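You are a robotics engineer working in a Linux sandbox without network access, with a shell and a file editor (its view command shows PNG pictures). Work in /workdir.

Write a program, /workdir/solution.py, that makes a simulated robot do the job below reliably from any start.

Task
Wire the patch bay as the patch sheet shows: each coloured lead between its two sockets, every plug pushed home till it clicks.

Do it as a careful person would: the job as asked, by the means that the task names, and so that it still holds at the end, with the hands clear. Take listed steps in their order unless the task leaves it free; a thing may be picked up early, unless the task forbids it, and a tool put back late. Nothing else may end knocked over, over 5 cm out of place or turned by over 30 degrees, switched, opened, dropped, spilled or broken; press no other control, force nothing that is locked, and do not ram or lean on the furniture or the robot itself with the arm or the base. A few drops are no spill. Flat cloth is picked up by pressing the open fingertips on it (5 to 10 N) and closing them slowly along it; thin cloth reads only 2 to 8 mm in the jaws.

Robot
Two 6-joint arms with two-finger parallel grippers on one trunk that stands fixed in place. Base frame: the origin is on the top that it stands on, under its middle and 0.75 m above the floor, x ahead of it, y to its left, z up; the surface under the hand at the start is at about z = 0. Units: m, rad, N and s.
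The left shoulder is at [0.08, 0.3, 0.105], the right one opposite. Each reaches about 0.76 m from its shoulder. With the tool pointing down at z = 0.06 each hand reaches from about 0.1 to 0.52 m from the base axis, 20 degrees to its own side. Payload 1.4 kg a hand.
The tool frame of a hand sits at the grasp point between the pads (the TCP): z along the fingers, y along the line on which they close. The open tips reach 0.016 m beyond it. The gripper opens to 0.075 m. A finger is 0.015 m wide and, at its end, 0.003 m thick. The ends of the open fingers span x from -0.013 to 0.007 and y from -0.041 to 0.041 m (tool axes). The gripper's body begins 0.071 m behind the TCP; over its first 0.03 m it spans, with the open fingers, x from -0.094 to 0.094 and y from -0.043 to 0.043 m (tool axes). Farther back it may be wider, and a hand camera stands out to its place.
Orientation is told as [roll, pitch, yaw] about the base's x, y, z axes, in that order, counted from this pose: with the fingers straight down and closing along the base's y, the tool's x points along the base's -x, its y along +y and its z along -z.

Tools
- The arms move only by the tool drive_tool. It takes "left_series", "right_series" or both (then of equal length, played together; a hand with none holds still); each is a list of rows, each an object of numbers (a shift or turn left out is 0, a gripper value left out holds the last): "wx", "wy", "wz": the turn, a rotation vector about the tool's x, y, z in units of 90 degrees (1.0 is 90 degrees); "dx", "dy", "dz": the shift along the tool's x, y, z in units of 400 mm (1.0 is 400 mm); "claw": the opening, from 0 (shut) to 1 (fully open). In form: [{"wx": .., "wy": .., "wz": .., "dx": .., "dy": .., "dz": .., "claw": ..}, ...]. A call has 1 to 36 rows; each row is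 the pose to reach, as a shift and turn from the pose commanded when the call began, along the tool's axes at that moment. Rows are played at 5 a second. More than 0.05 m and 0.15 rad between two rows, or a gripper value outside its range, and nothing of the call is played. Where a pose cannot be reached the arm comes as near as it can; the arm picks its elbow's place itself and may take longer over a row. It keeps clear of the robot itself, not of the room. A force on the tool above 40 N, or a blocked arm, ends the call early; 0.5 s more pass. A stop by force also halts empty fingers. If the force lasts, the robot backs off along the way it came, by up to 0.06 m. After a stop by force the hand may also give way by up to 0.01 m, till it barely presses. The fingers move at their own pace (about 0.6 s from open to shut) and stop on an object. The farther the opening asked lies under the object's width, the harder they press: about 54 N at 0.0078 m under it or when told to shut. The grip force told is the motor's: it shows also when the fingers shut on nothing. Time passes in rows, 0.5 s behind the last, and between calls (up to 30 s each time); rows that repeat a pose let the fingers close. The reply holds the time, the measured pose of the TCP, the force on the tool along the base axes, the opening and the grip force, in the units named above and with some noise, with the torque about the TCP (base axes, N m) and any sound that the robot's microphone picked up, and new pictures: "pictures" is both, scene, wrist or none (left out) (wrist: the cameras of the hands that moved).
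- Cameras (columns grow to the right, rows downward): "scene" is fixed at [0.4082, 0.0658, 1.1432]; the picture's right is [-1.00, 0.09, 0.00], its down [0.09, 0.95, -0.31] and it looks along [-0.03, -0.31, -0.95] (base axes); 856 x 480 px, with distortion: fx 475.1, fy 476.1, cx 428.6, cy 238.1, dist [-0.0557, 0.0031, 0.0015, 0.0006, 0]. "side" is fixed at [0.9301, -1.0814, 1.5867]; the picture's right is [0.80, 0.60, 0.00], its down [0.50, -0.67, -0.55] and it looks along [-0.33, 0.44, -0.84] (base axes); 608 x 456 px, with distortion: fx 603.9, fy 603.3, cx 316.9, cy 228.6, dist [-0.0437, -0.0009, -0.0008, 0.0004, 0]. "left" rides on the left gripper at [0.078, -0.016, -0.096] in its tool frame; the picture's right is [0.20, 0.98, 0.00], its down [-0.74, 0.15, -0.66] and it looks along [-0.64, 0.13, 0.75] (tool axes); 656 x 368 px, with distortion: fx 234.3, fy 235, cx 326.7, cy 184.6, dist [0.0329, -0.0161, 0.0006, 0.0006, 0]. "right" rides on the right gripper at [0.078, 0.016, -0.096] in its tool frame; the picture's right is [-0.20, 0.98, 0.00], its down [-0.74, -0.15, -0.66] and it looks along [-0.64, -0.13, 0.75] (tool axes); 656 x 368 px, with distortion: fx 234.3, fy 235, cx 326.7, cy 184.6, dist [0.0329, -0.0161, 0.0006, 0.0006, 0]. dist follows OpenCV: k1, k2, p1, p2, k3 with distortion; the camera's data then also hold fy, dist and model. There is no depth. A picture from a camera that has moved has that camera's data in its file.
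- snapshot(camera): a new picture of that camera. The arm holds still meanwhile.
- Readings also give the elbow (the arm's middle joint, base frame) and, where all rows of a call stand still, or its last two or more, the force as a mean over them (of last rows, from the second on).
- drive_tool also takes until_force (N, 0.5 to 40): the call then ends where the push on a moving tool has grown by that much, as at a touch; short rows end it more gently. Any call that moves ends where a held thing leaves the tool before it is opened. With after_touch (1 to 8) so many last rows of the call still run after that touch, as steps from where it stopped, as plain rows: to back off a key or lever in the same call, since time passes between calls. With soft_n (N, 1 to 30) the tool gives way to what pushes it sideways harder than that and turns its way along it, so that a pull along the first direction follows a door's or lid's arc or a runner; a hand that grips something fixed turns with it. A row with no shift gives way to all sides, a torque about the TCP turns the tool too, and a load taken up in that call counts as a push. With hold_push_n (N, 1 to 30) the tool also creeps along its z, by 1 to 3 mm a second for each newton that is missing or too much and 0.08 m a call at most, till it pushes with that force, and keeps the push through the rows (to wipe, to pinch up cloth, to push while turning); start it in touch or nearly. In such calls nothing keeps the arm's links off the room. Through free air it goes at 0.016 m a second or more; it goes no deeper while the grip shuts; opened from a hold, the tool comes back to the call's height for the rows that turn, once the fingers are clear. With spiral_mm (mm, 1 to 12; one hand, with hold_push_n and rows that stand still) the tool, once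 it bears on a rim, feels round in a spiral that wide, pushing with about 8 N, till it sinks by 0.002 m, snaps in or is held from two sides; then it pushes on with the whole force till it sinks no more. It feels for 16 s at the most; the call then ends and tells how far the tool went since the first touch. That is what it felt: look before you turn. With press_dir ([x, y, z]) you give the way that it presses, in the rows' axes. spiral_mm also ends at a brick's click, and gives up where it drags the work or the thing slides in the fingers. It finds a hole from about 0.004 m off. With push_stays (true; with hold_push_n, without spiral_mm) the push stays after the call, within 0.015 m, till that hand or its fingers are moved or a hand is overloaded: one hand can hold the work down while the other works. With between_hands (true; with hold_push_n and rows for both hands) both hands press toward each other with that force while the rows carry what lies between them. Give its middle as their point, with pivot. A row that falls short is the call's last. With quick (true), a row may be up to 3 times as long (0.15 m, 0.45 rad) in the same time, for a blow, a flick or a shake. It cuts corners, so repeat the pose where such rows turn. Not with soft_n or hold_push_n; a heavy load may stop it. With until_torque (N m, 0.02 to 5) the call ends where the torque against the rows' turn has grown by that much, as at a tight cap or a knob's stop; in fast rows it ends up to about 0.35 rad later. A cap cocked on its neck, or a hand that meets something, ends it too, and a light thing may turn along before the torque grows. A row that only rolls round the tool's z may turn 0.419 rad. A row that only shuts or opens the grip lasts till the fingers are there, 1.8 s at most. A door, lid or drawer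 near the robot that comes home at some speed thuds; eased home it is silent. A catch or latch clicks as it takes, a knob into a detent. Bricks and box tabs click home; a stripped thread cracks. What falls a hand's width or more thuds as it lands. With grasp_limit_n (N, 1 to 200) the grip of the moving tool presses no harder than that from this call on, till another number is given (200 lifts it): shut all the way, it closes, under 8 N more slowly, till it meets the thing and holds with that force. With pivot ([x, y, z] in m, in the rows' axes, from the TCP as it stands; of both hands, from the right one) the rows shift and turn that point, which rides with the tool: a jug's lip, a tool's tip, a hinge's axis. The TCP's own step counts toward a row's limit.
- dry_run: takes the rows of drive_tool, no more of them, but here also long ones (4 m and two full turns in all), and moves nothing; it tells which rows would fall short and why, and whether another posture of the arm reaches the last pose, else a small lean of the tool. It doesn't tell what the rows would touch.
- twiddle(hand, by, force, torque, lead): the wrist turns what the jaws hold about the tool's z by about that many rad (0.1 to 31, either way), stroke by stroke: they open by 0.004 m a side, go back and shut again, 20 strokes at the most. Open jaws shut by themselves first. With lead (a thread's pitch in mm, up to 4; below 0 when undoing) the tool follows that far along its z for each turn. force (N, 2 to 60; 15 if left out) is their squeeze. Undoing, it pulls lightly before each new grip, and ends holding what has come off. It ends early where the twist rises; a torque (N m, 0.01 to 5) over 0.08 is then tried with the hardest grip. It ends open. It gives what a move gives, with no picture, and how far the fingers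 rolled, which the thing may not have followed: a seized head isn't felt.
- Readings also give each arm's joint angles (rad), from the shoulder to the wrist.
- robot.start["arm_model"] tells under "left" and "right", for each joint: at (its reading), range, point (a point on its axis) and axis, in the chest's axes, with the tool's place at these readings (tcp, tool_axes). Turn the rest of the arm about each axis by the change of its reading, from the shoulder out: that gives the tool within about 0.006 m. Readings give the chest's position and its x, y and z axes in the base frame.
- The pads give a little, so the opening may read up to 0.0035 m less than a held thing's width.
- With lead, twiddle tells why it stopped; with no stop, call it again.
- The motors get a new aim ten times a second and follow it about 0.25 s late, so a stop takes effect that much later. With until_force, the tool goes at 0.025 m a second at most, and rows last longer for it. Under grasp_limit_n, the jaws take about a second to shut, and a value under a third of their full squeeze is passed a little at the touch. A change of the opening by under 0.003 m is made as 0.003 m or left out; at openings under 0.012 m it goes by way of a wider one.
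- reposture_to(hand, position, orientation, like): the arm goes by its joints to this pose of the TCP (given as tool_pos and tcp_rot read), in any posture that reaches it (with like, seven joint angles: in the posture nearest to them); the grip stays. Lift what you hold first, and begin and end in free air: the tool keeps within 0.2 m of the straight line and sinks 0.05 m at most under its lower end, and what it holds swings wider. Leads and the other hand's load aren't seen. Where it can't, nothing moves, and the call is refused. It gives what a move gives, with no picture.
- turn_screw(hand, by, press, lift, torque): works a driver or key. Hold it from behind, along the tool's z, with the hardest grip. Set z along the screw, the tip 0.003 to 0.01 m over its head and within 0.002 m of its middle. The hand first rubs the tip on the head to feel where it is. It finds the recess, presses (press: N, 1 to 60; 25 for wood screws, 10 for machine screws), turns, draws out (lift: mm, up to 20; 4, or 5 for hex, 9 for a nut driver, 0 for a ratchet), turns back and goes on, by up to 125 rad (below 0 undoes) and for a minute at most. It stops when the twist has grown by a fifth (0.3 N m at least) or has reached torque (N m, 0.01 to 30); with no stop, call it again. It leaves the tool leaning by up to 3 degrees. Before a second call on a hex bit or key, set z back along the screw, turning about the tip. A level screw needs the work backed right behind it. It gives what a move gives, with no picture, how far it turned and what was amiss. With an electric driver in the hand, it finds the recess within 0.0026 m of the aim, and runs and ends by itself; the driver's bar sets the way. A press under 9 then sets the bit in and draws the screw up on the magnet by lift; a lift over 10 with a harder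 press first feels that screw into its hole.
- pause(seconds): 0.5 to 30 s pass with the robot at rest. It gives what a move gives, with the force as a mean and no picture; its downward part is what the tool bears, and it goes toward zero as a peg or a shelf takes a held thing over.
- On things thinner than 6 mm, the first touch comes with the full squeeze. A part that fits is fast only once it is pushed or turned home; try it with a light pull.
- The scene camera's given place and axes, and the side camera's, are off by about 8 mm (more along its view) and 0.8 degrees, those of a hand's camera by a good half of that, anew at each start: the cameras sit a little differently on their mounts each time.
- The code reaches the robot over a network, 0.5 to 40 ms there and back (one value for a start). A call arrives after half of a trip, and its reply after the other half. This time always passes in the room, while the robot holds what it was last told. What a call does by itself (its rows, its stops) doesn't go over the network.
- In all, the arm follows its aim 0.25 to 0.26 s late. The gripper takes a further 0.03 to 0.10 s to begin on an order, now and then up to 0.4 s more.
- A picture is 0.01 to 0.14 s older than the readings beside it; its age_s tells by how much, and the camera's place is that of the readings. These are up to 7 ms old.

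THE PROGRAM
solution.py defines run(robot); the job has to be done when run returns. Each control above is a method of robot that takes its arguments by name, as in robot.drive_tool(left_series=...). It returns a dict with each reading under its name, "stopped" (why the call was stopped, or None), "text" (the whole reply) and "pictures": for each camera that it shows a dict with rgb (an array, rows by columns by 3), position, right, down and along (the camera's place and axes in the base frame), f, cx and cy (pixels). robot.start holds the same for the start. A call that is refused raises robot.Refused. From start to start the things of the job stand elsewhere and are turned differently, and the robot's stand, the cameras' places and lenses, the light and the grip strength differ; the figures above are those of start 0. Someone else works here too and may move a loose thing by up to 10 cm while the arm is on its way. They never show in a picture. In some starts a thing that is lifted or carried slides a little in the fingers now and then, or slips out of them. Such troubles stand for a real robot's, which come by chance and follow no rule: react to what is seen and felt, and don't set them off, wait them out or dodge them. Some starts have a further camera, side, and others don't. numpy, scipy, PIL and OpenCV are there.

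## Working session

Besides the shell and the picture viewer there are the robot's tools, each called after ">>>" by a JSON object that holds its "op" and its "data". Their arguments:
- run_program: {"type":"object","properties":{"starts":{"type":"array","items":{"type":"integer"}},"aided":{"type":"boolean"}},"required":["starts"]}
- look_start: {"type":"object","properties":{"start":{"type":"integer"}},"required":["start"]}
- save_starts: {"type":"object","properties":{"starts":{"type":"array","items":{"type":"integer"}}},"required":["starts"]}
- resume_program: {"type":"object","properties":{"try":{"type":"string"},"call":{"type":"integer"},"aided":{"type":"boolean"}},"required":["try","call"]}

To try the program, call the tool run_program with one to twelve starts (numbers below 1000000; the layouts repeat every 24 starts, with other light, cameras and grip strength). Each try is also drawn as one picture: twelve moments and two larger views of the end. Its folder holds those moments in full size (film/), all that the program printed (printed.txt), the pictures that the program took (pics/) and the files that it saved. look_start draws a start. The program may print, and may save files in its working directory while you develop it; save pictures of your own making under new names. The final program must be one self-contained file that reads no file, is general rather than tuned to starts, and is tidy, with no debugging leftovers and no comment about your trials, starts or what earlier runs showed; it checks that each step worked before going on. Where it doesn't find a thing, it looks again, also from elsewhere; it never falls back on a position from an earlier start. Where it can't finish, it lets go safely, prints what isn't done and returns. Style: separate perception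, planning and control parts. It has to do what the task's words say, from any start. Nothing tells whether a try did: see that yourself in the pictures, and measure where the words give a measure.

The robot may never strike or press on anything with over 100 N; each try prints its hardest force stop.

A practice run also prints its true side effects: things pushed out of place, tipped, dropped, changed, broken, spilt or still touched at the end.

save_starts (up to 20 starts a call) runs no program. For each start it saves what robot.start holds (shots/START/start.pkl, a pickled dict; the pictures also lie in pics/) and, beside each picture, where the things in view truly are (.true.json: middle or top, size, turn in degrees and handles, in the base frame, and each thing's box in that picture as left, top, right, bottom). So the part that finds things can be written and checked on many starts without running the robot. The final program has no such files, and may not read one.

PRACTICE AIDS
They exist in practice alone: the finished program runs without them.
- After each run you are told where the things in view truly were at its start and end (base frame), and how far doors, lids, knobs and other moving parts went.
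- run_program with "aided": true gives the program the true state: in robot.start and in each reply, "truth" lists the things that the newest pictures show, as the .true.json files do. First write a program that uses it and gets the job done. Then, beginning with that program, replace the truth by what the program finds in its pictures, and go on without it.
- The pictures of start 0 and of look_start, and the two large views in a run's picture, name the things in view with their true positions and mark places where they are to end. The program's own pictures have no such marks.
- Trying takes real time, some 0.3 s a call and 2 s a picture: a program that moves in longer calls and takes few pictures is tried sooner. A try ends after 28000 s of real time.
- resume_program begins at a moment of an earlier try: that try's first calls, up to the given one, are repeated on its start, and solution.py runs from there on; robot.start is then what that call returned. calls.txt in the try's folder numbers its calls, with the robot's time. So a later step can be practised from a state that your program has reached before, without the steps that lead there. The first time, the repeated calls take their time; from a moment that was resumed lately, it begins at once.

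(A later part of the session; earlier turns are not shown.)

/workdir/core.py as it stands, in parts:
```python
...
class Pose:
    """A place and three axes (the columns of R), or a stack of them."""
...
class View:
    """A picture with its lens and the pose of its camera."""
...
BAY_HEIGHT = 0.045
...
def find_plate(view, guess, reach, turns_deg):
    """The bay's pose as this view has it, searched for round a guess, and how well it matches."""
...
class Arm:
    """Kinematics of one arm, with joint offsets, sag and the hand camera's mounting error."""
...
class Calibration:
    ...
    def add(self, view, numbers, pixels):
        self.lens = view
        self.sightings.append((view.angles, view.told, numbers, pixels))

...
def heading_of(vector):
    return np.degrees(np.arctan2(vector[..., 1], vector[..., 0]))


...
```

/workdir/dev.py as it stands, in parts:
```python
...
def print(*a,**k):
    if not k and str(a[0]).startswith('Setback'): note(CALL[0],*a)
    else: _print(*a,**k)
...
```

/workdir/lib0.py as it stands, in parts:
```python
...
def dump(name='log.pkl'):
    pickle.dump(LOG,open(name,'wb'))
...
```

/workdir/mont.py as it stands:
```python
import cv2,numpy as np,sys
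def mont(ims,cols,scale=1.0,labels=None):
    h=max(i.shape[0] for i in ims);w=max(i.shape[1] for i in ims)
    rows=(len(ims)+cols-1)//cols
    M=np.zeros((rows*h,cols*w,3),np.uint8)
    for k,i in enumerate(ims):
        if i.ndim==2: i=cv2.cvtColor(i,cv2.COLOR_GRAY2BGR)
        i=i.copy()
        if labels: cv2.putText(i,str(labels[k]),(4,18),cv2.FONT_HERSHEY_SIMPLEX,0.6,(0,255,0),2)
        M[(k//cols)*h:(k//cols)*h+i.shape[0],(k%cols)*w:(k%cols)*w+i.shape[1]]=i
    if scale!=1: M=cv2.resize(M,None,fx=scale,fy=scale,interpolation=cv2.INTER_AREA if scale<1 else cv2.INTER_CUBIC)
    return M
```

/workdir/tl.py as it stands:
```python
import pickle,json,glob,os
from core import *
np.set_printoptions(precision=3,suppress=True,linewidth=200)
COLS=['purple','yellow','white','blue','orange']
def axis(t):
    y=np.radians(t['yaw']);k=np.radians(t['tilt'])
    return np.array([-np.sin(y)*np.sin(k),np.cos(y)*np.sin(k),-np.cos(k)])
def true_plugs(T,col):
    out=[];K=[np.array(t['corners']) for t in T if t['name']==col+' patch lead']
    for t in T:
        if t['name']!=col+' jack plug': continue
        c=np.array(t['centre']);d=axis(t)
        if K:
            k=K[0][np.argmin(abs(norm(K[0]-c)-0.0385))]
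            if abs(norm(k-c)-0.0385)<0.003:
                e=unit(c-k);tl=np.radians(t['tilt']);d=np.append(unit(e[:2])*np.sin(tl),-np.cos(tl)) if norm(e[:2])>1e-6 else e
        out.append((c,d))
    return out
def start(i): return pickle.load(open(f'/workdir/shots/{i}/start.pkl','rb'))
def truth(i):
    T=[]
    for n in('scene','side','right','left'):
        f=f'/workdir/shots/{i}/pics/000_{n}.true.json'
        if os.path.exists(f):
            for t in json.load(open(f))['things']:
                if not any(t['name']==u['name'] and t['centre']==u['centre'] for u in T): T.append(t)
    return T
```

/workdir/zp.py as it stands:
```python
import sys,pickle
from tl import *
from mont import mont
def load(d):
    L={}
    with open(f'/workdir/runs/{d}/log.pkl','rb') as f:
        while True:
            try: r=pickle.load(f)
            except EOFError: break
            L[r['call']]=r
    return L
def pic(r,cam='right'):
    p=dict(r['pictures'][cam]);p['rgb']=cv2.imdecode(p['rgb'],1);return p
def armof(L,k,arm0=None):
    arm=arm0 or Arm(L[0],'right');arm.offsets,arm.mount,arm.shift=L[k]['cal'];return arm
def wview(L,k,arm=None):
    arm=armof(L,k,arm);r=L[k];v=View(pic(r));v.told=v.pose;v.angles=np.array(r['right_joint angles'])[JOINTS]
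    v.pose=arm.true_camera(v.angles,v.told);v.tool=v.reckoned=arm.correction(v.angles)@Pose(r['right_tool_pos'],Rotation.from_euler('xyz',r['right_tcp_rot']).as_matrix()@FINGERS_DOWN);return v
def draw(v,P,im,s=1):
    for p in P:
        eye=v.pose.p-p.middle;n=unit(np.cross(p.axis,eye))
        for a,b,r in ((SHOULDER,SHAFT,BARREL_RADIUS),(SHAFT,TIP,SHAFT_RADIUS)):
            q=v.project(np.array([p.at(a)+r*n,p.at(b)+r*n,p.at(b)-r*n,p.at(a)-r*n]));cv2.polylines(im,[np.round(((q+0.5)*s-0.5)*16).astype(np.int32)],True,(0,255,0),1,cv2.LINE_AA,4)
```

View /workdir/v/a.png

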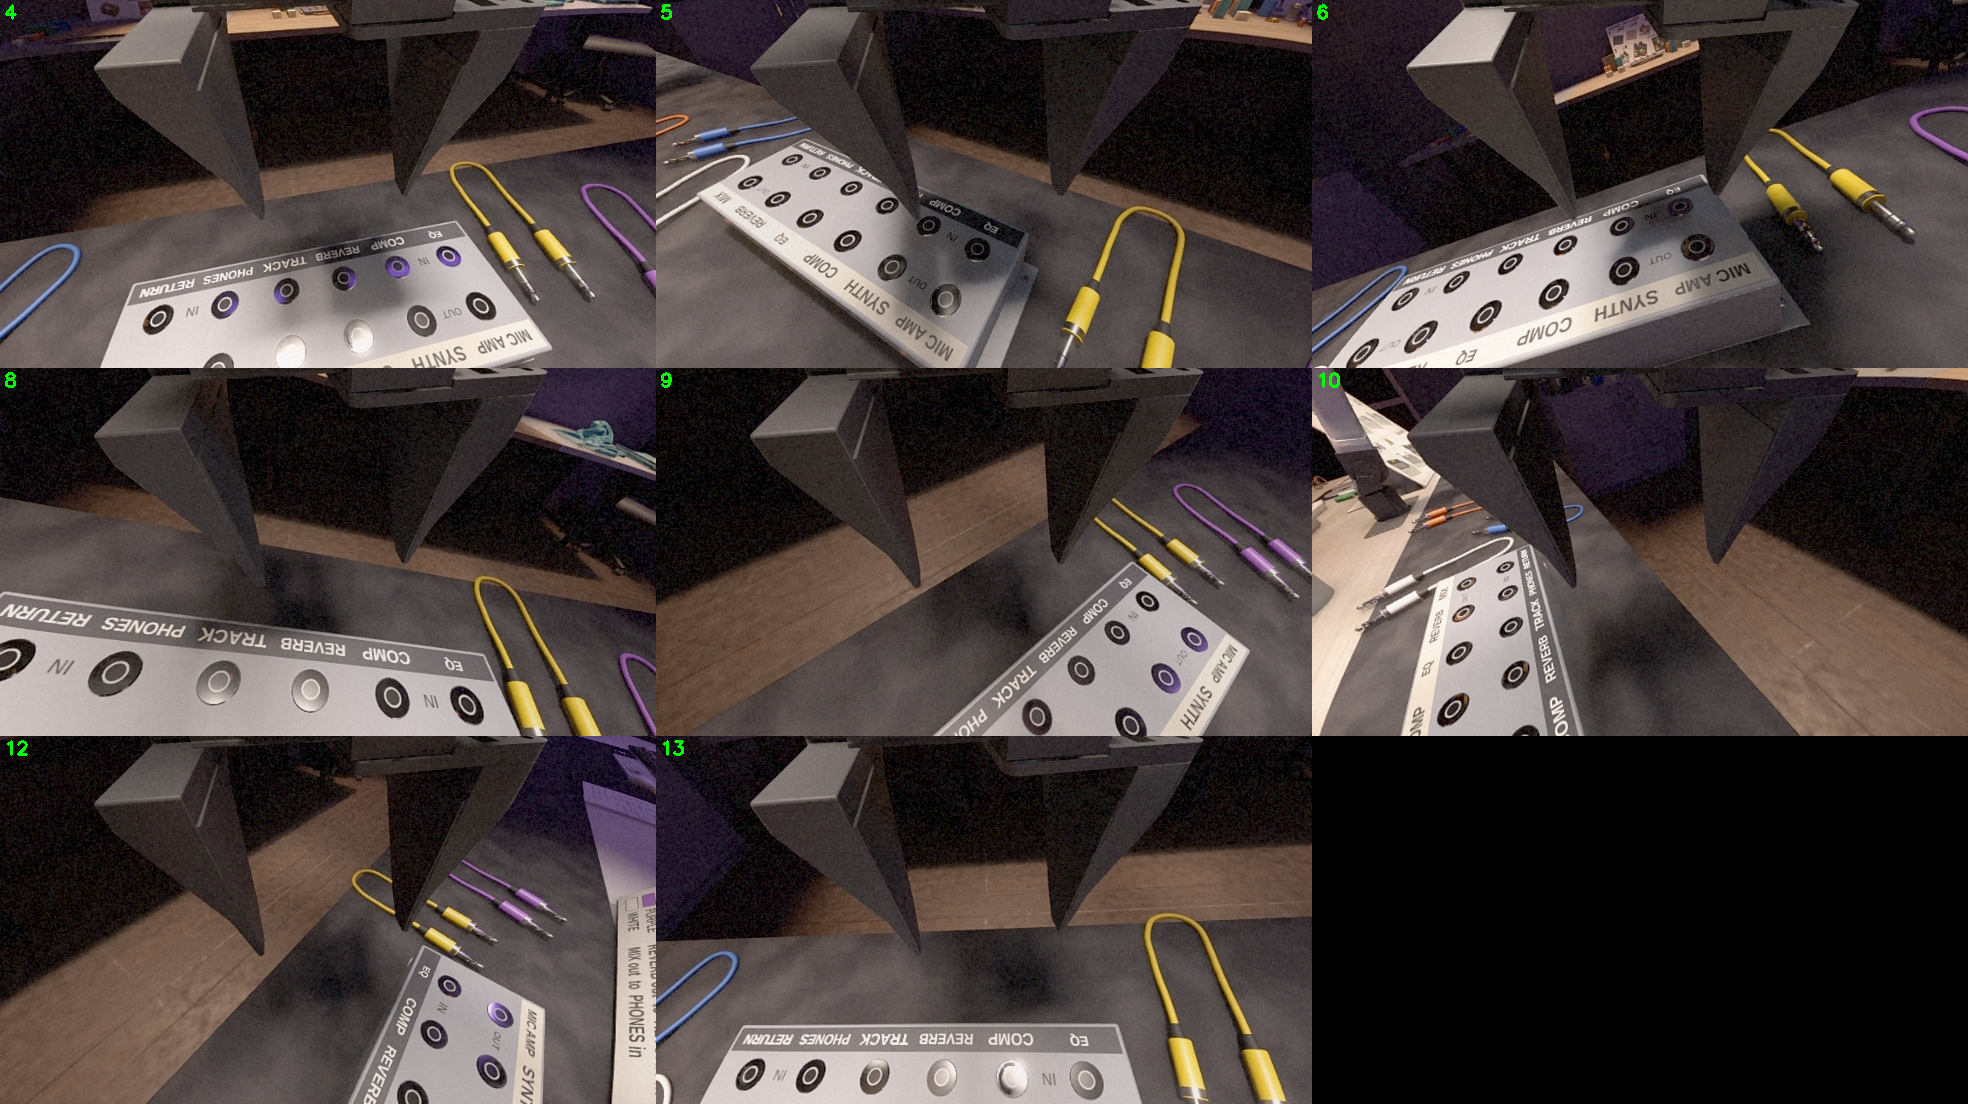

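```bash
cd /workdir; ls shots | wc -l; cat > t85.py <<'EOF'
from zp import *
import glob,os
def first(d,n=14):
    L={}
    with open(f'runs/{d}/log.pkl','rb') as f:
        while True:
            try: r=pickle.load(f)
            except EOFError: break
            if r['call']>n: break
            L[r['call']]=r
    return L
seen=set();out={}
for d in sorted(glob.glob('runs/*/log.pkl'))[::-1]:
    d=d.split('/')[1];s=int(d.split('start')[1])
    if s in seen or int(d[:3])<25: continue
    try: L=first(d)
    except Exception: continue
    if 0 not in L or 4 not in L or L[0]['clock']>0: continue
    seen.add(s);out[d]=L
pickle.dump(out,open('surveys.pkl','wb'));print(len(out))
for d,L in out.items():
    arm=Arm(L[0],'right');guess=Pose([0.3,arm.points[0][1],BAY_HEIGHT])
    k=min(k for k in L if k and 'scene' in L[k]['pictures'])
    bay,sc=find_plate(View(pic(L[k],'scene')),guess,0.25,range(-30,31,3))
    e=(bay.p-[0.29,arm.points[0][1]+0.01,0])[:2]*1000
    if abs(e).max()>14 or sc<0.58: print(d,e.round(),round(sc,2),round(heading_of(bay.R[:,0])))
EOF
timeout 570 python3 t85.py
```

```text
24
98
063_start7220 [  6. -18.] 0.75 0
061_start7208 [ 9. 54.] 0.7 0
053_start4811 [ 3. -2.] 0.53 0
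053_start4808 [ 3. 56.] 0.77 0
053_start4807 [-3.  0.] 0.43 0
053_start4802 [-10. -16.] 0.69 0
053_start3005 [-22.  13.] 0.77 0
052_start3023 [12. 26.] 0.43 0
052_start3022 [-20.  -4.] 0.32 0
052_start3019 [ -3. -25.] 0.56 0
052_start3012 [22. -8.] 0.52 0
052_start3007 [-8. -0.] 0.43 0
052_start3006 [-21. -12.] 0.71 0
051_start43 [11. 19.] 0.69 0
051_start3015 [-2.  2.] 0.49 0
051_start3002 [6. 0.] 0.56 0
051_start2419 [  3. -30.] 0.63 0
046_start3016 [-18. -25.] 0.61 0
046_start3008 [-8. 44.] 0.57 0
046_start3004 [-14. -17.] 0.78 0
045_start1020 [9. 0.] 0.44 0
045_start1018 [ 11. -16.] 0.62 0
045_start1016 [-14.  38.] 0.77 0
045_start1013 [ 10. -10.] 0.54 0
045_start1011 [-27.   7.] 0.69 0
045_start1010 [-15. -25.] 0.51 0
045_start1009 [ 10. -27.] 0.77 0
045_start1008 [12.  1.] 0.43 0
043_start2421 [-23. -10.] 0.66 0
043_start2415 [ -3. -30.] 0.68 0
043_start2414 [ 2. -9.] 0.46 0
043_start2412 [-3.  3.] 0.44 0
043_start2410 [ 22. -10.] 0.49 0
043_start2408 [-10.  62.] 0.69 0
039_start47 [ 3. 12.] 0.51 0
039_start40 [-4.  3.] 0.51 3
039_start35 [-5. 23.] 0.66 0
039_start33 [-23.   7.] 0.6 0
039_start31 [-14.   6.] 0.41 0
039_start30 [15.  1.] 0.75 0
039_start27 [-27. -16.] 0.49 0
039_start26 [-2. 13.] 0.5 0
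039_start25 [10. -1.] 0.48 0
037_start5 [ 7. 15.] 0.47 0
036_start23 [14.  6.] 0.51 0
036_start19 [ 19. -14.] 0.76 0
036_start17 [-23.  -6.] 0.53 0
036_start16 [  1. -18.] 0.67 0
036_start15 [ 0. 15.] 0.42 -3
036_start12 [  1. -13.] 0.39 0
034_start8 [ 2. 60.] 0.74 0
034_start10 [14.  1.] 0.33 0
031_start3 [-5.  2.] 0.53 0
031_start2 [-3. -6.] 0.54 0
030_start0 [  2. -16.] 0.82 0
```

```bash
cd /workdir && ls && cat src/20_bay.py
```

```text
bay0.py
build.py
cal.pkl
cal1.py
cal2.py
cal3.pkl
cal3.py
cal4.py
cal5.py
cal6.py
cases.pkl
core.py
dev.py
dry2.pkl
ds.py
e1.py
e10.py
e11.py
e12.py
e13.py
e14.py
e15.py
e16.py
e16lib.py
e17.py
e18.py
e19.py
e2.py
e20.py
e21.py
e22.py
e23.py
e24.py
e25.py
e26.py
e27.py
e28.py
e29.py
e3.py
e30.py
e31.py
e4.py
e5.py
e6.py
e7.py
e8.py
e9.py
ev.py
final_062.py
geo0.py
hang.pkl
kin0.py
lib0.py
lv.py
m1.py
m2.py
m3.py
m4.py
m5.py
m6.py
m7.py
m8.py
mont.py
out35.pkl
p40.py
p41.py
p46.py
p49.py
p50.py
p51.py
p53.py
p54.py
p55.py
p56.py
p57.py
p58.py
p59.py
p60.py
p61.py
p62.py
p63.py
p64.py
p65.py
p66.py
p67.py
pf.py
pg.py
pics
pv.py
runs
sh.sh
sh2.py
sheets.pkl
sheets_fit.pkl
shots
smoke.py
solution.py
src
src_034
src_036
src_039
src_043
src_045
src_046
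src_052
src_057
src_060
src_062
start0
sub.py
surveys.pkl
sv.py
t1.py
t10.py
t11.py
t12.py
t13.py
t14.py
t15.py
t16.py
t17.py
t18.py
t19.py
t2.py
t20.py
t21.py
t22.py
t23.py
t24.py
t25.py
t26.py
t27.py
t28.py
t29.py
t3.py
t30.py
t31.py
t32.py
t33.py
t34.py
t35.py
t36.py
t37.py
t38.py
t39.py
t4.py
t40.py
t41.py
t42.py
t43.py
t44.py
t45.py
t46.npy
t46.py
t47.py
t48.py
t49.py
t5.py
t50.py
t51.py
t52.py
t53.py
t54.py
t55.py
t56.py
t57.py
t58.py
t59.py
t6.py
t60.py
t61.py
t62.py
t63.py
t64.py
t65.py
t66.py
t67.py
t68.py
t69.py
t7.py
t70.py
t71.py
t72.py
t73.py
t74.py
t75.py
t76.py
t77.py
t78.py
t79.py
t8.py
t80.py
t81.py
t82.py
t83.py
t84.py
t85.py
t9.py
tl.py
tr.py
tt.sh
v
vr.py
vw.py
vz.py
zp.py
# =============================================================================
# Perception: the bay
# =============================================================================

BAY_HEIGHT = 0.045
BAY_HALF = np.array([0.050, 0.1335])
BAY_FOOT = 0.014
SOCKETS = np.array([[(row - 0.5) * 0.038, (column - 2.5) * 0.043, 0.0]
                    for row in range(2) for column in range(6)])


def plate_look(points):
    """Rough brightness of the bay's top at points in its own frame, without the lettering."""
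    x, y = points[..., 0], points[..., 1]
    look = np.where(x < -0.0325, 1.25, np.where((x > 0.033) & (x < 0.048), 0.3, 1.0))
    radius = norm(points[..., None, :] - SOCKETS).min(axis=-1)
    look = look * np.interp(radius * 1000, [3.2, 3.6, 4.4, 4.8, 8.7, 9.3], [0, 0.9, 0.9, 0, 0, 1])
    return np.where((abs(x) < BAY_HALF[0]) & (abs(y) < BAY_HALF[1]), look, 0.0).astype(np.float32)


def local_contrast(image, valid, fine, coarse):
    """Band-pass with its amplitude evened out, so that shade and glare count little."""
    def blur(values, sigma):
        return cv2.GaussianBlur(values * valid, (0, 0), sigma) / (cv2.GaussianBlur(valid, (0, 0), sigma) + 1e-3)
    band = blur(image, fine) - blur(image, coarse)
    return band / np.sqrt(blur(band * band, coarse) + 0.005) * valid


def find_plate(view, guess, reach, turns_deg):
    """The bay's pose as this view has it, searched for round a guess, and how well it matches."""
    cell = 0.0015
    half = BAY_HALF + 0.012
    look = plate_look(plane_grid(*half, cell))
    look = local_contrast(look, np.ones_like(look), 1.0, 5.0)
    grid = plane_grid(*(half + reach), cell)
    best = (-1.0, guess)
    for angle in np.radians(turns_deg):
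        pose = Pose(guess.p, turn([0, 0, angle]) @ guess.R)
        pixels = view.project(pose.to_world(grid))
        seen = local_contrast(sample_image(view.grey, pixels), np.floor(sample_image(view.open, pixels) + 1e-3), 1.0, 5.0)
        score, cells = peak_of(cv2.matchTemplate(seen, look, cv2.TM_CCORR) / np.sum(look * look))
        if score > best[0]:
            best = (score, Pose(pose.to_world(np.append(cells * cell, 0)), pose.R))
    return best[1], best[0]


def spot_sockets(view, bay, reach, which=range(len(SOCKETS))):
    """Numbers and pixels of the empty sockets that show within reach of where they are expected."""
    cell, half = 0.0004, 0.0116
    look = cv2.GaussianBlur(plate_look(plane_grid(half, half, cell) + SOCKETS[2]), (0, 0), 1.3)
    grid = plane_grid(half + reach, half + reach, cell)
    numbers, pixels = [], []
    for number in which:
        patch = view.sample(view.grey, bay.to_world(grid + SOCKETS[number]))
        score, cells = peak_of(cv2.matchTemplate(patch, look, cv2.TM_CCOEFF_NORMED))
        place = SOCKETS[number] + np.append(cells * cell, 0)
        disc = bay.to_world(plane_grid(0.009, 0.009, 0.003) + place)
        if score > 0.6 and np.abs(cells).max() * cell < reach - cell and view.sample(view.open, disc).min() > 0.9:
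            numbers.append(number)
            pixels.append(view.project(bay.to_world(place)))
    return np.array(numbers, int), np.array(pixels).reshape(-1, 2)


def fit_camera(view, points, pixels, slack, turn_slack):
    """The camera pose near the view's own that brings the points to the pixels, and their errors."""
    scale = np.repeat([slack, turn_slack], 3)

    def errors(step):
        return view.project(points, view.pose.nudged(step * scale)) - pixels
    step = least_squares(lambda s: np.append(errors(s) / 0.3, s), np.zeros(6), loss="soft_l1").x
    return view.pose.nudged(step * scale), norm(errors(step))


def survey_sockets(view, bay):
    """Numbers and pixels of the sockets in a view whose pose may be off by centimetres."""
    seen, score = find_plate(view, bay, 0.04, [-3, 0, 3])
    told = view.pose
    view.pose = bay @ seen.inverse() @ told
    for reach in (0.008, 0.004, 0.002):
        numbers, pixels = spot_sockets(view, bay, reach)
        if len(numbers) < 4:
            break
        view.pose, errors = fit_camera(view, bay.to_world(SOCKETS[numbers]), pixels, 0.01, 0.05)
        numbers, pixels = numbers[errors < 0.6], pixels[errors < 0.6]
    view.pose = told
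    return (numbers, pixels) if score > 0.2 and len(numbers) >= 5 else None


def fix_view(view, bay, empty):
    """Correct the pose of a hand camera, and of its tool, by the empty sockets."""
    reckoned = view.pose
    for reach in (0.007, 0.003):
        numbers, pixels = spot_sockets(view, bay, reach, empty)
        view.pose = reckoned
        while len(numbers):
            pose, errors = fit_camera(view, bay.to_world(SOCKETS[numbers]), pixels, 0.002, 0.005)
            if errors.max() < 0.9 and (len(numbers) > 1 or norm(pose.p - reckoned.p) < 0.0025):
                view.pose = pose
                break
            numbers, pixels = np.delete(numbers, errors.argmax()), np.delete(pixels, errors.argmax(), axis=0)
    view.tool = view.pose @ reckoned.inverse() @ view.tool
```

```bash
cd /workdir && cat src/75_scout.py && cat src/50_arm.py
```

```text
# =============================================================================
# Control: getting about and looking round
# =============================================================================

TRAVEL_HEIGHT = 0.26


def overhead(room, pose):
    """The place, heading and tilt of a pose high over the given one. The heading does not wrap within the wrist's range."""
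    heading, _ = stance_of(pose)
    place = pose.to_world(PAD) * [1, 1, 0] + TRAVEL_HEIGHT * UP
    bearing = heading_of(place - room.shoulder)
    tries = grid_of(np.arange(0.0, 0.2, 0.02), np.arange(-40.0, 61.0, 5.0))
    costs = 500 * tries[:, 0] + abs(tries[:, 1] - 20 * np.cos(np.radians(heading - bearing)))
    best = room.best_of(tool_at(PAD, place + tries[:, :1] * ahead(bearing), heading, tries[:, 1]), costs / 20, 0.02, 0.05)
    return np.append(best.to_world(PAD), [bearing + wrapped(heading - bearing), stance_of(best)[1]])


def travel(hand, room, goal, **options):
    """Go to the goal with an empty hand: straight if that is clear, else high above everything."""
    start = hand.aim
    line = Pose.stack([start] + interpolate(start, [goal], 0.02, 0.1))
    gaps = room.clearance(line, 0.04, ARCH_TOP - BAY_HEIGHT)
    way = []
    if gaps.min() < np.clip(min(gaps[0], gaps[-1]) - 0.002, 0.0, 0.015) or start.gap_to(goal)[1] > 1.2:
        stations = np.linspace(overhead(room, start), overhead(room, goal), 5)
        stations[1:-1, 0] = np.maximum(stations[1:-1, 0], room.bay.p[0] - 0.02)
        way = list(tool_at(PAD, stations[:, :3], stations[:, 3], stations[:, 4]))
    return hand.move(*way, goal, **options)


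class Scout:
    """Finds the bay, the sheet and the leads, and calibrates the arm on the way."""

    # Places of the tool (from the bay's middle, on the table), headings, tilts and rolls.
    BAY_LOOKS = ((0.02, 0.0, 0.14, 0, 5, 0), (0.02, -0.07, 0.11, 40, 5, 0), (-0.01, -0.05, 0.09, 0, 20, 15),
                 (-0.01, 0.05, 0.09, 0, 20, -15), (0.02, 0.07, 0.11, -40, 5, 0), (0.03, 0.0, 0.11, 60, 10, 0),
                 (0.03, 0.0, 0.11, -60, 10, 0), (0.0, 0.0, 0.11, 0, 10, 0))
    # Places of the tool from the foot of the sheet, headings and tilts.
    SHEET_LOOKS = ((0.16, 0.1, 0.18, -100, 30), (0.16, 0.2, 0.18, -80, 20), (0.18, 0.07, 0.17, -100, 35), (0.18, 0.15, 0.16, -95, 25))
    # Places on the table, from the bay's middle, where a lead is looked for when the scene camera doesn't show it.
    TABLE_LOOKS = ((-0.08, 0.2), (-0.08, 0.36), (0.05, 0.42), (0.05, 0.22), (0.04, -0.22), (0.07, -0.36), (-0.06, -0.22), (-0.1, 0.0))

    def __init__(self, robot, hand):
        self.robot, self.hand = robot, hand
        self.scene_fix = Pose(np.zeros(3))
        self.overviews = []

    def scene(self):
        view = View(self.robot.snapshot(camera="scene")["pictures"]["scene"])
        view.pose = self.scene_fix @ view.pose
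        return view

    def find_bay(self):
        """The bay's pose in the scene camera's picture. A poor match counts once it recurs with the hand elsewhere."""
        hand, shoulder = self.hand, self.hand.arm.points[0]
        guess, places = Pose([0.3, shoulder[1], BAY_HEIGHT]), []
        for aside in (None, 0.3, -0.25):
            if aside is not None:
                hand.move(Pose([0.33, shoulder[1] + aside, 0.2], attitude(0, 15)))
            self.overviews.append(self.scene())
            bay, score = find_plate(self.overviews[-1], guess, 0.25, range(-30, 31, 3))
            if score > 0.5 or any(norm(bay.p - place) < 0.01 for place in places):
                return bay
            places.append(bay.p)
        raise Trouble("the patch bay was not found")

    def calibrate(self, seen):
        """Look at the sockets from several sides. Gives the bay's true pose."""
        hand, calibration = self.hand, Calibration(self.hand.arm, seen)
        for x, y, z, heading, tilt, roll in self.BAY_LOOKS:
            if len(calibration.sightings) == 5:
                break
            view = hand.look(Pose(calibration.bay.p * [1, 1, 0] + [x, y, z], attitude(heading, tilt, roll)), claw=1)
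            sighting = survey_sockets(view, calibration.bay)
            if sighting:
                calibration.add(view, *sighting)
                calibration.fit()
        if len(calibration.sightings) < 3:
            raise Trouble("the sockets could not be made out")
        self.scene_fix = calibration.bay @ seen.inverse()
        for view in self.overviews:
            view.pose = self.scene_fix @ view.pose
        return calibration.bay

    def read_sheet(self, bay):
        """The pose of the sheet's stand, and the two sockets of each colour."""
        hand, place = self.hand, bay.p * [1, 1, 0]
        hand.move(Pose(place + [0.01, 0.3, 0.16], attitude(45, 20)))
        readings, stand = [], None
        for look in (None,) + self.SHEET_LOOKS:
            guess = stand or Pose(place + [-0.13, -0.25, 0.0])
            if look:
                pose = guess @ Pose(look[:3], attitude(*look[3:]))
                view = hand.look(*[Pose(place + [0.03, 0.0, 0.2], attitude(-30, 20))] * (look == self.SHEET_LOOKS[0]), pose, claw=0)
                blank_out_hand(view, 0.004)
            else:
                view = self.scene()
                self.overviews.append(view)
            if seen := survey_card(view, guess, (0.02, 0.06), 0) if stand else survey_card(view, guess, (0.22, 0.45), 40):
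                readings.insert(0, read_dots(view, seen))
                stand, _ = max(readings, key=lambda reading: reading[1].max(axis=1).sum())
                for fits in np.cumsum([fits for _, fits in readings], axis=0):
                    if wiring := wiring_of(fits):
                        return stand, wiring
        hand.move(Pose(place + [0.03, 0.1, 0.2], attitude(-30, 20)))
        raise Trouble("the patch sheet could not be read")

    def find_lead(self, room, planner, colour, hints=()):
        """The plugs of a lead that lies on the table, from close by, and a map of the other leads."""
        clutter, places = self.spot_lead(room, colour)
        targets = [*hints, *places] + [room.bay.p * [1, 1, 0] + [x, y, 0] for x, y in self.TABLE_LOOKS]
        found, looked = [], []
        while targets and not (len(found) > 1 and found[0].score > 0.82 and found[1].score > 0.8):
            target = targets.pop(0)
            if any(norm(target - place) < 0.035 for place in looked):
                continue
            looked.append(target)
            plugs = self.look_for_plugs(room, planner, colour, target, clutter)
            found = plugs if len(plugs) == 2 and plugs[1].score > 0.85 else distinct(found + plugs, 0.022)
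            targets = [plug.at(GRIP_PLACE) for plug in plugs] + targets
            if found and found[0].score > 0.82:
                place, aside = found[0].at(GRIP_PLACE), np.cross(found[0].axis, UP)
                targets = [plug.at(GRIP_PLACE) for plug in found[1::-1]] + [place + 0.1 * aside, place - 0.1 * aside]
        if not found or found[0].score < 0.82:
            raise Trouble(f"the {colour} lead was not found on the table")
        return [plug for plug in found[:2] if plug.score > 0.75 * found[0].score], clutter

    def spot_lead(self, room, colour):
        """A map of the other leads, and where the scene camera shows or has shown plugs of this one."""
        views = [self.scene()] + self.overviews[::-1]
        clutter, hints = Clutter(colour, room.bay.p + [0.0, 0.06, 0.0]), []
        for view in views:
            room.blank_out(view)
            plugs = [plug for plug in lying_plugs(view, colour, room.bay.p[:2] + [0, 0.06], (0.19, 0.55))[:2] if plug.score > 0.72]
            places = [plug.at(GRIP_PLACE) for plug in plugs]
            if view is views[0]:
                clutter.update(view, plugs, 3.0)
            if len(plugs) == 2 and norm(places[0] - places[1]) < 0.12 and plugs[1].score > 0.8:
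                return clutter, [np.mean(places, axis=0)] + hints
            hints += places
        return clutter, hints

    def look_for_plugs(self, room, planner, colour, target, clutter):
        pose = planner.viewpoint(target, heading_of(target - room.shoulder) / 3)
        if pose is None:
            return []
        travel(self.hand, room, pose, claw=1)
        view = self.hand.look(rest=0)
        room.blank_out(view)
        plugs = lying_plugs(view, colour, target[:2], (0.14, 0.18))
        plugs = [plug for plug in plugs[:2] if plug.score > max(0.7, 0.75 * plugs[0].score)]
        blank_out_hand(view, self.hand.width)
        clutter.update(view, plugs, 0.3)
        return plugs


# =============================================================================
# Arm model: kinematics, and what the joint readings are off by
# =============================================================================

JOINTS = [0, 1, 3, 4, 5, 6]


class Arm:
    """Kinematics of one arm, with joint offsets, sag and the hand camera's mounting error."""

    LINK_MASSES = (1.0, 1.0, 0.5, 0.9)
    SAG_PER_NM = np.radians([0.0, 0.14, 0.11, 0.4, 0.5, 0.0])
    SLACK = np.radians([0.0, -0.85, 0.15, 0.0, 0.0, 0.0])
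    GIVE_PER_NM = 1 / np.array([80.0, 80.0, 80.0, 9.3, 9.5, 10.0])

    def __init__(self, start, side):
        model = start["arm_model"][side]
        chest = Pose(start["chest position"], np.transpose(start["chest axes"]))
        self.rest = np.array(model["at"])[JOINTS]
        self.low, self.high = np.array(model["range"])[JOINTS].T
        self.points = chest.to_world(np.array(model["point"])[JOINTS])
        self.axes = unit(np.array(model["axis"])[JOINTS]) @ chest.R.T
        u, _, vt = np.linalg.svd(np.transpose(model["tool_axes"]))
        self.tool = chest @ Pose(model["tcp"], u @ vt)
        self.ahead, _ = self.inverse(Pose(self.points[0] * [1, 1, 0] + [0.27, 0.0, 0.12], FINGERS_DOWN))
        self.adjust(np.zeros(15))

    def adjust(self, errors):
        """Take the joints' offsets, the camera's mounting error, and the error of the tool's place right ahead."""
        self.offsets, self.mount = self.SLACK + errors[:6], errors[6:12]
        bent = self.ahead + self.offsets + self.sag(self.ahead)
        self.shift = errors[12:15] + self.forward(self.ahead).p - self.forward(bent).p

    def chain(self, q):
        """Tool pose, joint points and joint axes at the angles q (which may be stacked)."""
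        link = Pose(np.zeros(q.shape[:-1] + (3,)), np.broadcast_to(np.eye(3), q.shape[:-1] + (3, 3)))
        turns = turn(self.axes * (q - self.rest)[..., None])
        points, axes = [], []
        for i, point in enumerate(self.points):
            points.append(link.p + link.R @ point)
            axes.append(link.R @ self.axes[i])
            link = link @ Pose(point - turns[..., i, :, :] @ point, turns[..., i, :, :])
        return link @ self.tool, np.stack(points, -2), np.stack(axes, -2)

    def forward(self, q):
        return self.chain(q)[0]

    def inverse(self, goal, margin=0.0):
        """Joint angles nearest to the goal pose(s) within the joints' ranges, and by how much they miss."""
        away = goal.p - self.points[0]
        q = np.zeros(goal.p.shape[:-1] + (6,)) + [0.0, 0.5, 1.3, 1.1, np.pi / 2, 0.0]
        q[..., 0] = np.arctan2(away[..., 1], away[..., 0]) * self.axes[0, 2]
        low, high = self.low + margin, self.high - margin
        for _ in range(25):
            tool, points, axes = self.chain(q)
            miss = np.concatenate([goal.p - tool.p, 0.1 * rotvec_of(goal.R @ np.swapaxes(tool.R, -1, -2))], -1)
            effect = np.concatenate([np.cross(axes, tool.p[..., None, :] - points), 0.1 * axes], -1)
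            pull = (effect @ miss[..., None])[..., 0]
            effect = effect * ~(((q <= low) & (pull < 0)) | ((q >= high) & (pull > 0)))[..., None]
            step = np.linalg.solve(effect @ np.swapaxes(effect, -1, -2) + 1e-4 * np.eye(6), effect @ miss[..., None])[..., 0]
            q = np.clip(q + step / np.maximum(1, 2.5 * np.abs(step).max(axis=-1, keepdims=True)), low, high)
            if np.abs(step).max() < 1e-4:
                break
        return q, norm(miss)

    def sag(self, q):
        """How far the weight of the links bends each joint."""
        tool, points, axes = self.chain(q)
        joint = np.moveaxis(points, -2, 0)
        centres = ((joint[1] + joint[2]) / 2, (joint[2] + joint[3]) / 2, joint[4], joint[5] + 0.03 * tool.R[..., 2])
        torque = 0.0
        for centre, mass, carriers in zip(centres, self.LINK_MASSES, (2, 3, 4, 6)):
            moment = np.cross(centre[..., None, :] - points, -9.8 * mass * UP)
            torque = torque + np.sum(axes * moment, axis=-1) * (np.arange(6) < carriers)
        return torque * self.SAG_PER_NM

    def correction(self, q):
        """The motion that takes the hand from where it is read to where it truly is."""
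        return self.forward(q + self.offsets + self.sag(q)).shifted(self.shift) @ self.forward(q).inverse()

    def true_camera(self, q, told):
        return self.correction(q) @ told @ Pose(self.mount[:3], turn(self.mount[3:]))

    def reading_for(self, goal):
        """The pose(s) to command for the true goal, or for the nearest that the joints allow."""
        q, _ = self.inverse(goal.shifted(-self.shift))
        q = q - self.offsets - self.sag(q)
        cramped = ((q < self.low + 0.02) | (q > self.high - 0.02)).any(axis=-1)
        if cramped.any():
            q = np.where(cramped[..., None], self.inverse(self.forward(q), 0.02)[0], q)
        return self.forward(q)

    def braced(self, goal, point, force):
        """What to aim at so that the soft joints hold the goal while a point of the tool exerts the force."""
        q, _ = self.inverse(goal)
        tool, points, axes = self.chain(q)
        torque = np.sum(axes * np.cross(tool.to_world(point) - points, force), axis=-1)
        return self.forward(q + torque * self.GIVE_PER_NM)

    def posture(self, goal, margin):
        """The joints' places at the true goal(s), and whether these can be had with that much room to the joints' limits."""
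        bent, miss = self.inverse(goal.shifted(-self.shift), -0.1)
        q = bent - self.offsets - self.sag(bent)
        return self.chain(bent)[1], (miss < 5e-4) & ((q > self.low + margin) & (q < self.high - margin)).all(axis=-1)


class Calibration:
    """Fits the arm's errors and the bay's pose to all sightings of the sockets so far."""

    SPREAD = np.concatenate([np.radians([0.6, 0.4, 0.4, 2.4, 2.0, 2.2]), [0.003, 0.003, 0.007], [0.008] * 3,
                             [0.002] * 3, [0.03, 0.03, 0.05]])

    def __init__(self, arm, bay):
        self.arm, self.first_guess, self.bay = arm, bay, bay
        self.values = np.zeros(len(self.SPREAD))
        self.sightings = []

    def add(self, view, numbers, pixels):
        self.lens = view
        self.sightings.append((view.angles, view.told, numbers, pixels))

    def fit(self):
        """Gives the typical error, in pixels, of each sighting."""
        angles, told, numbers, pixels = zip(*self.sightings)
        angles, told = np.array(angles), Pose.stack(told)
        which = np.repeat(np.arange(len(numbers)), [len(part) for part in numbers])
        sockets, pixels = SOCKETS[np.concatenate(numbers)], np.concatenate(pixels)

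        def errors(values):
            x = values * self.SPREAD
            self.arm.adjust(x[:15])
            self.bay = self.first_guess.nudged(np.array([x[15], x[16], 0, 0, 0, x[17]]))
            seen = self.arm.true_camera(angles, told).inverse()[which].to_world(self.bay.to_world(sockets)[:, None])
            return self.lens.project(seen[:, 0], Pose(np.zeros(3))) - pixels
        self.values = least_squares(lambda x: np.append(errors(x) / 1.2, x), self.values,
                                    loss="soft_l1", f_scale=2.0, max_nfev=12).x
        left = norm(errors(self.values))
        return np.array([np.median(left[which == i]) for i in range(len(numbers))])
```

```bash
cd /workdir && cat t85.py; cat e31.py; cat build.py; cat src/90_job.py; nproc
```

```text
from zp import *
import glob,os
def first(d,n=14):
    L={}
    with open(f'runs/{d}/log.pkl','rb') as f:
        while True:
            try: r=pickle.load(f)
            except EOFError: break
            if r['call']>n: break
            L[r['call']]=r
    return L
seen=set();out={}
for d in sorted(glob.glob('runs/*/log.pkl'))[::-1]:
    d=d.split('/')[1];s=int(d.split('start')[1])
    if s in seen or int(d[:3])<25: continue
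    try: L=first(d)
    except Exception: continue
    if 0 not in L or 4 not in L or L[0]['clock']>0: continue
    seen.add(s);out[d]=L
pickle.dump(out,open('surveys.pkl','wb'));print(len(out))
for d,L in out.items():
    arm=Arm(L[0],'right');guess=Pose([0.3,arm.points[0][1],BAY_HEIGHT])
    k=min(k for k in L if k and 'scene' in L[k]['pictures'])
    bay,sc=find_plate(View(pic(L[k],'scene')),guess,0.25,range(-30,31,3))
    e=(bay.p-[0.29,arm.points[0][1]+0.01,0])[:2]*1000
    if abs(e).max()>14 or sc<0.58: print(d,e.round(),round(sc,2),round(heading_of(bay.R[:,0])))
LAST=0
_fit=Calibration.fit
def fit(s):
    r=_fit(s);note('fit',CALL[0],len(s.sightings[-1][2]),r.round(1).tolist(),mm(s.bay.p[:2]),round(float(norm(s.values)),1));return r
Calibration.fit=fit
import glob,sys
src=''.join(open(f).read() for f in sorted(glob.glob('/workdir/src/[0-9]*.py')))
open('/workdir/core.py','w').write(src.rstrip()+'\n')
if len(sys.argv)>1:
    open('/workdir/solution.py','w').write((src+''.join(open('/workdir/'+f).read()+'\n' for f in sys.argv[1:] if f!='final')).rstrip()+'\n')
import ast,builtins
t=ast.parse(open('/workdir/solution.py').read());defs=set(dir(builtins))
for n in ast.walk(t):
    if isinstance(n,ast.Name) and not isinstance(n.ctx,ast.Load): defs.add(n.id)
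    elif isinstance(n,(ast.FunctionDef,ast.ClassDef)): defs.add(n.name)
    elif isinstance(n,ast.arg): defs.add(n.arg)
    elif isinstance(n,ast.alias): defs.add((n.asname or n.name).split('.')[0])
    elif isinstance(n,ast.ExceptHandler) and n.name: defs.add(n.name)
print('undefined:',sorted({n.id for n in ast.walk(t) if isinstance(n,ast.Name) and n.id not in defs}))
# =============================================================================
# The job
# =============================================================================

class Job:
    """Surveys the scene, plans the wiring and carries it out step by step."""

    MOST_SETBACKS = 5

    def __init__(self, robot):
        self.robot = robot
        self.hand = Hand(robot, "right")
        self.scout = Scout(robot, self.hand)
        self.setbacks, self.left_out = Counter(), set()

    def survey(self):
        hand, scout = self.hand, self.scout
        idle = Hand(self.robot, "left")
        idle.move(Pose(idle.pose.p + [-0.05, 0.11, 0.09], attitude(0, 10)))
        hand.move(Pose([max(hand.pose.p[0], 0.31), hand.pose.p[1], 0.14], attitude(0, 5)))
        bay = scout.calibrate(scout.find_bay())
        stand, self.wiring = scout.read_sheet(bay)
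        self.room = Room(bay, stand, hand.arm)
        self.picker = Picker(hand, self.room, scout)
        self.fitter = Fitter(hand, self.room)

    def advance(self):
        """Try the next step. Tells whether there is any use in going on."""
        step = next_step(self.wiring, self.fitter.filled, self.fitter.home, self.left_out)
        if step is None:
            return False
        verb, colour, sockets = step
        try:
            getattr(self, verb)(colour, *sockets)
        except (Trouble, self.robot.Refused) as trouble:
            print(f"Setback: {trouble}")
            self.let_go()
            self.setbacks[colour] += 1
            if self.setbacks[colour] >= self.MOST_SETBACKS:
                self.left_out.add(colour)
                return colour not in self.fitter.filled.values()
        return True

    def let_go(self):
        """Open the fingers and rise."""
        self.let_go_at = self.hand.pose.to_world(PAD)
        self.hand.move(claw=WIDE, rest=1, grasp_limit_n=200)
        if self.room.gaps(self.let_go_at) < 0.06 and BAY_HEIGHT < self.let_go_at[2]:
            self.fitter.back_off()
            self.fitter.leave()
        else:
            self.picker.let_go()

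    def heading_at(self, place):
        taken = [number for number in self.fitter.filled if norm((self.room.holes[number] - place)[:2]) > 0.01]
        return best_heading(self.room, place, taken)

    def come_behind(self, place):
        heading = self.heading_at(place)
        above = place * [1, 1, 0] - 0.036 * ahead(heading) + 0.22 * UP
        travel(self.hand, self.room, stance_near(self.room, PAD, above, heading, 40.0), claw=WIDE)
        return heading

    def bring(self, colour, near, far):
        """Take a lead from the table and set both its plugs into sockets."""
        held, side = self.picker.take(colour)
        anchor, beside = (near, near + ROW + 1)[::side]
        held, anchored = self.set_in(colour, held, side, anchor, beside)
        if not anchored:
            self.picker.lay_down(colour, held, side)
            raise Trouble(f"the {colour} lead would not stand on the bay")
        self.finish(colour, held, far if side == 1 and upright_tilt(held) < 56 else beside)

    def set_in(self, colour, held, side, anchor, beside):
        """Seat the held plug with its partner standing by, and take that. After a failure the lead hangs again.

        Gives the plug that is then in the jaws, and whether it worked.
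        """
        hand, fitter, hole = self.hand, self.fitter, self.room.holes[anchor]
        heading = self.heading_at(hole)
        for _ in range(2):
            held, free = fitter.land(colour, held, anchor, beside, heading, side)
            if plug := free and within_lean(free, 27) and fitter.seat(colour, held, anchor, heading):
                if (free := fitter.step_back(colour, free, hole)) and (taken := self.take_free(colour, free, anchor, heading)):
                    return taken, True
                held = self.unplug(colour, anchor, plug, heading)
            hand.move(*hoisting(hand, self.room, held), step=0.035, calm=True)
        return held, False

    def retrieve(self, colour, anchor):
        """Seat the free plug of a lead that has one end in a socket. Failing that, take the lead out and lay it down."""
        holes, fitter = self.room.holes, self.fitter
        spot = holes[anchor] + STANDING_APART * unit((self.let_go_at - holes[anchor]) * [1, 1, 0])
        heading = self.come_behind(spot)
        if held := self.take_free(colour, Plug.through(spot, TIP, -UP), anchor, heading):
            goals = [number for number in fitter.empty() if number // ROW != anchor // ROW]
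            return self.finish(colour, held, min(goals, key=lambda number: norm(holes[number] - self.hand.pose.to_world(held.tip))))
        fitter.leave()
        held = self.unplug(colour, anchor, loose_in(holes[anchor]), self.come_behind(holes[anchor]))
        self.picker.lay_down(colour, held, self.picker.hoist(colour, held, 1, []))

    def shift(self, colour, start, goal):
        """Move a plug from one socket to another in its row."""
        hole = self.room.holes[start]
        held = self.unplug(colour, start, loose_in(hole), self.come_behind(hole))
        self.finish(colour, held, goal, way_round(self.room, start, goal, self.fitter.filled))

    def press(self, colour, number):
        """Push home a plug that sits in its socket."""
        fitter, hole = self.fitter, self.room.holes[number]
        pressed = fitter.press(colour, number, loose_in(hole), self.come_behind(hole))
        fitter.leave()
        if not pressed:
            fitter.check_seated(colour, number)
            raise Trouble(f"one of the {colour} plugs would not go home")

    def take_free(self, colour, plug, anchor, heading):
        """Take and lift the plug that stands on the bay beside its seated partner. Gives it in the tool's frame, or None."""
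        fitter, hole = self.fitter, self.room.holes[anchor]
        heading = facing_heading(self.room, plug, hole, heading) or heading
        for again, claw in enumerate((0.54, 0.78)):
            held = fitter.take_upright(plug, heading, lambda view: fitter.find_free(view, colour, plug.tip, hole), claw, again)
            if held is not None:
                fitter.draw_out(colour, held)
                return held
        return None

    def unplug(self, colour, number, plug, heading):
        """Take a plug out of its socket. Gives it in the tool's frame."""
        fitter, hole = self.fitter, self.room.holes[number]
        for again in range(2):
            held = fitter.take_upright(plug, heading, lambda view: seated_plug([view], colour, hole), WIDE, again)
            if held is not None:
                fitter.draw_out(colour, held)
                del fitter.filled[number]
                fitter.home.discard(number)
                return held
        fitter.check_seated(colour, number)
        raise Trouble(f"the {colour} plug could not be taken out of its socket")

    def finish(self, colour, held, number, way=()):
        """Carry the held plug along the way to a socket, and press it home if it is to stay there."""
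        fitter, way = self.fitter, [*way, self.room.holes[number] + 0.015 * UP]
        heading = self.heading_at(way[-1])
        self.hand.move(*(fitter.upright(held, place, self.heading_at(place)) for place in way), step=0.015, angle_step=0.1)
        plug = fitter.seat(colour, held, number, heading)
        if plug is None:
            raise Trouble(f"the {colour} plug would not go into its socket")
        fitter.withdraw(number)
        if due_for_pressing(self.wiring, fitter.filled, number):
            fitter.press(colour, number, plug, heading)
        fitter.leave()

    def inspect(self):
        """Look over the bay from the robot's side, and note which plugs are plainly home and which are plainly not."""
        hand, fitter, views = self.hand, self.fitter, []
        for pose in lookouts(self.room):
            travel(hand, self.room, pose, claw=1)
            views.append(fitter.look(rest=0))
        for number, colour in fitter.filled.items():
            plug = max((seated_plug([view], colour, self.room.holes[number]) for view in views), key=lambda plug: plug.score)
            proud = plug.at(SHAFT)[2] - BAY_HEIGHT
            if plug.score > 0.8 and proud < 0.004:
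                fitter.home.add(number)
            elif plug.score < 0.55 or plug.score > 0.8 and proud > 0.008:
                fitter.home.discard(number)

    def unfinished(self):
        """The colours whose plugs aren't both home in their sockets."""
        fitter = self.fitter
        return [colour for colour, sockets in self.wiring.items()
                if not all(fitter.filled.get(number) == colour and number in fitter.home for number in sockets)]

    def work(self):
        """Wire the bay and look it over; go on once more where that shows something left to do."""
        for _ in range(2):
            while self.advance():
                pass
            self.inspect()
            if not self.unfinished():
                break

    def rest(self):
        """Take the hand well away from the bay and the sheet."""
        travel(self.hand, self.room, Pose(self.room.bay.p * [1, 1, 0] + [0.06, 0.27, 0.22], attitude(0, 10)), claw=1)


def run(robot):
    job = Job(robot)
    try:
        job.survey()
    except (Trouble, robot.Refused) as trouble:
        print(f"Not done: nothing is wired, because {trouble}.")
        return
    try:
        job.work()
    except (Trouble, robot.Refused) as trouble:
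        print(f"Stopped: {trouble}.")
        job.let_go()
    job.rest()
    left = job.unfinished()
    print(f"Not done: the leads that aren't home are {', '.join(left)}." if left else "Done: every plug is home in its socket.")
2
```

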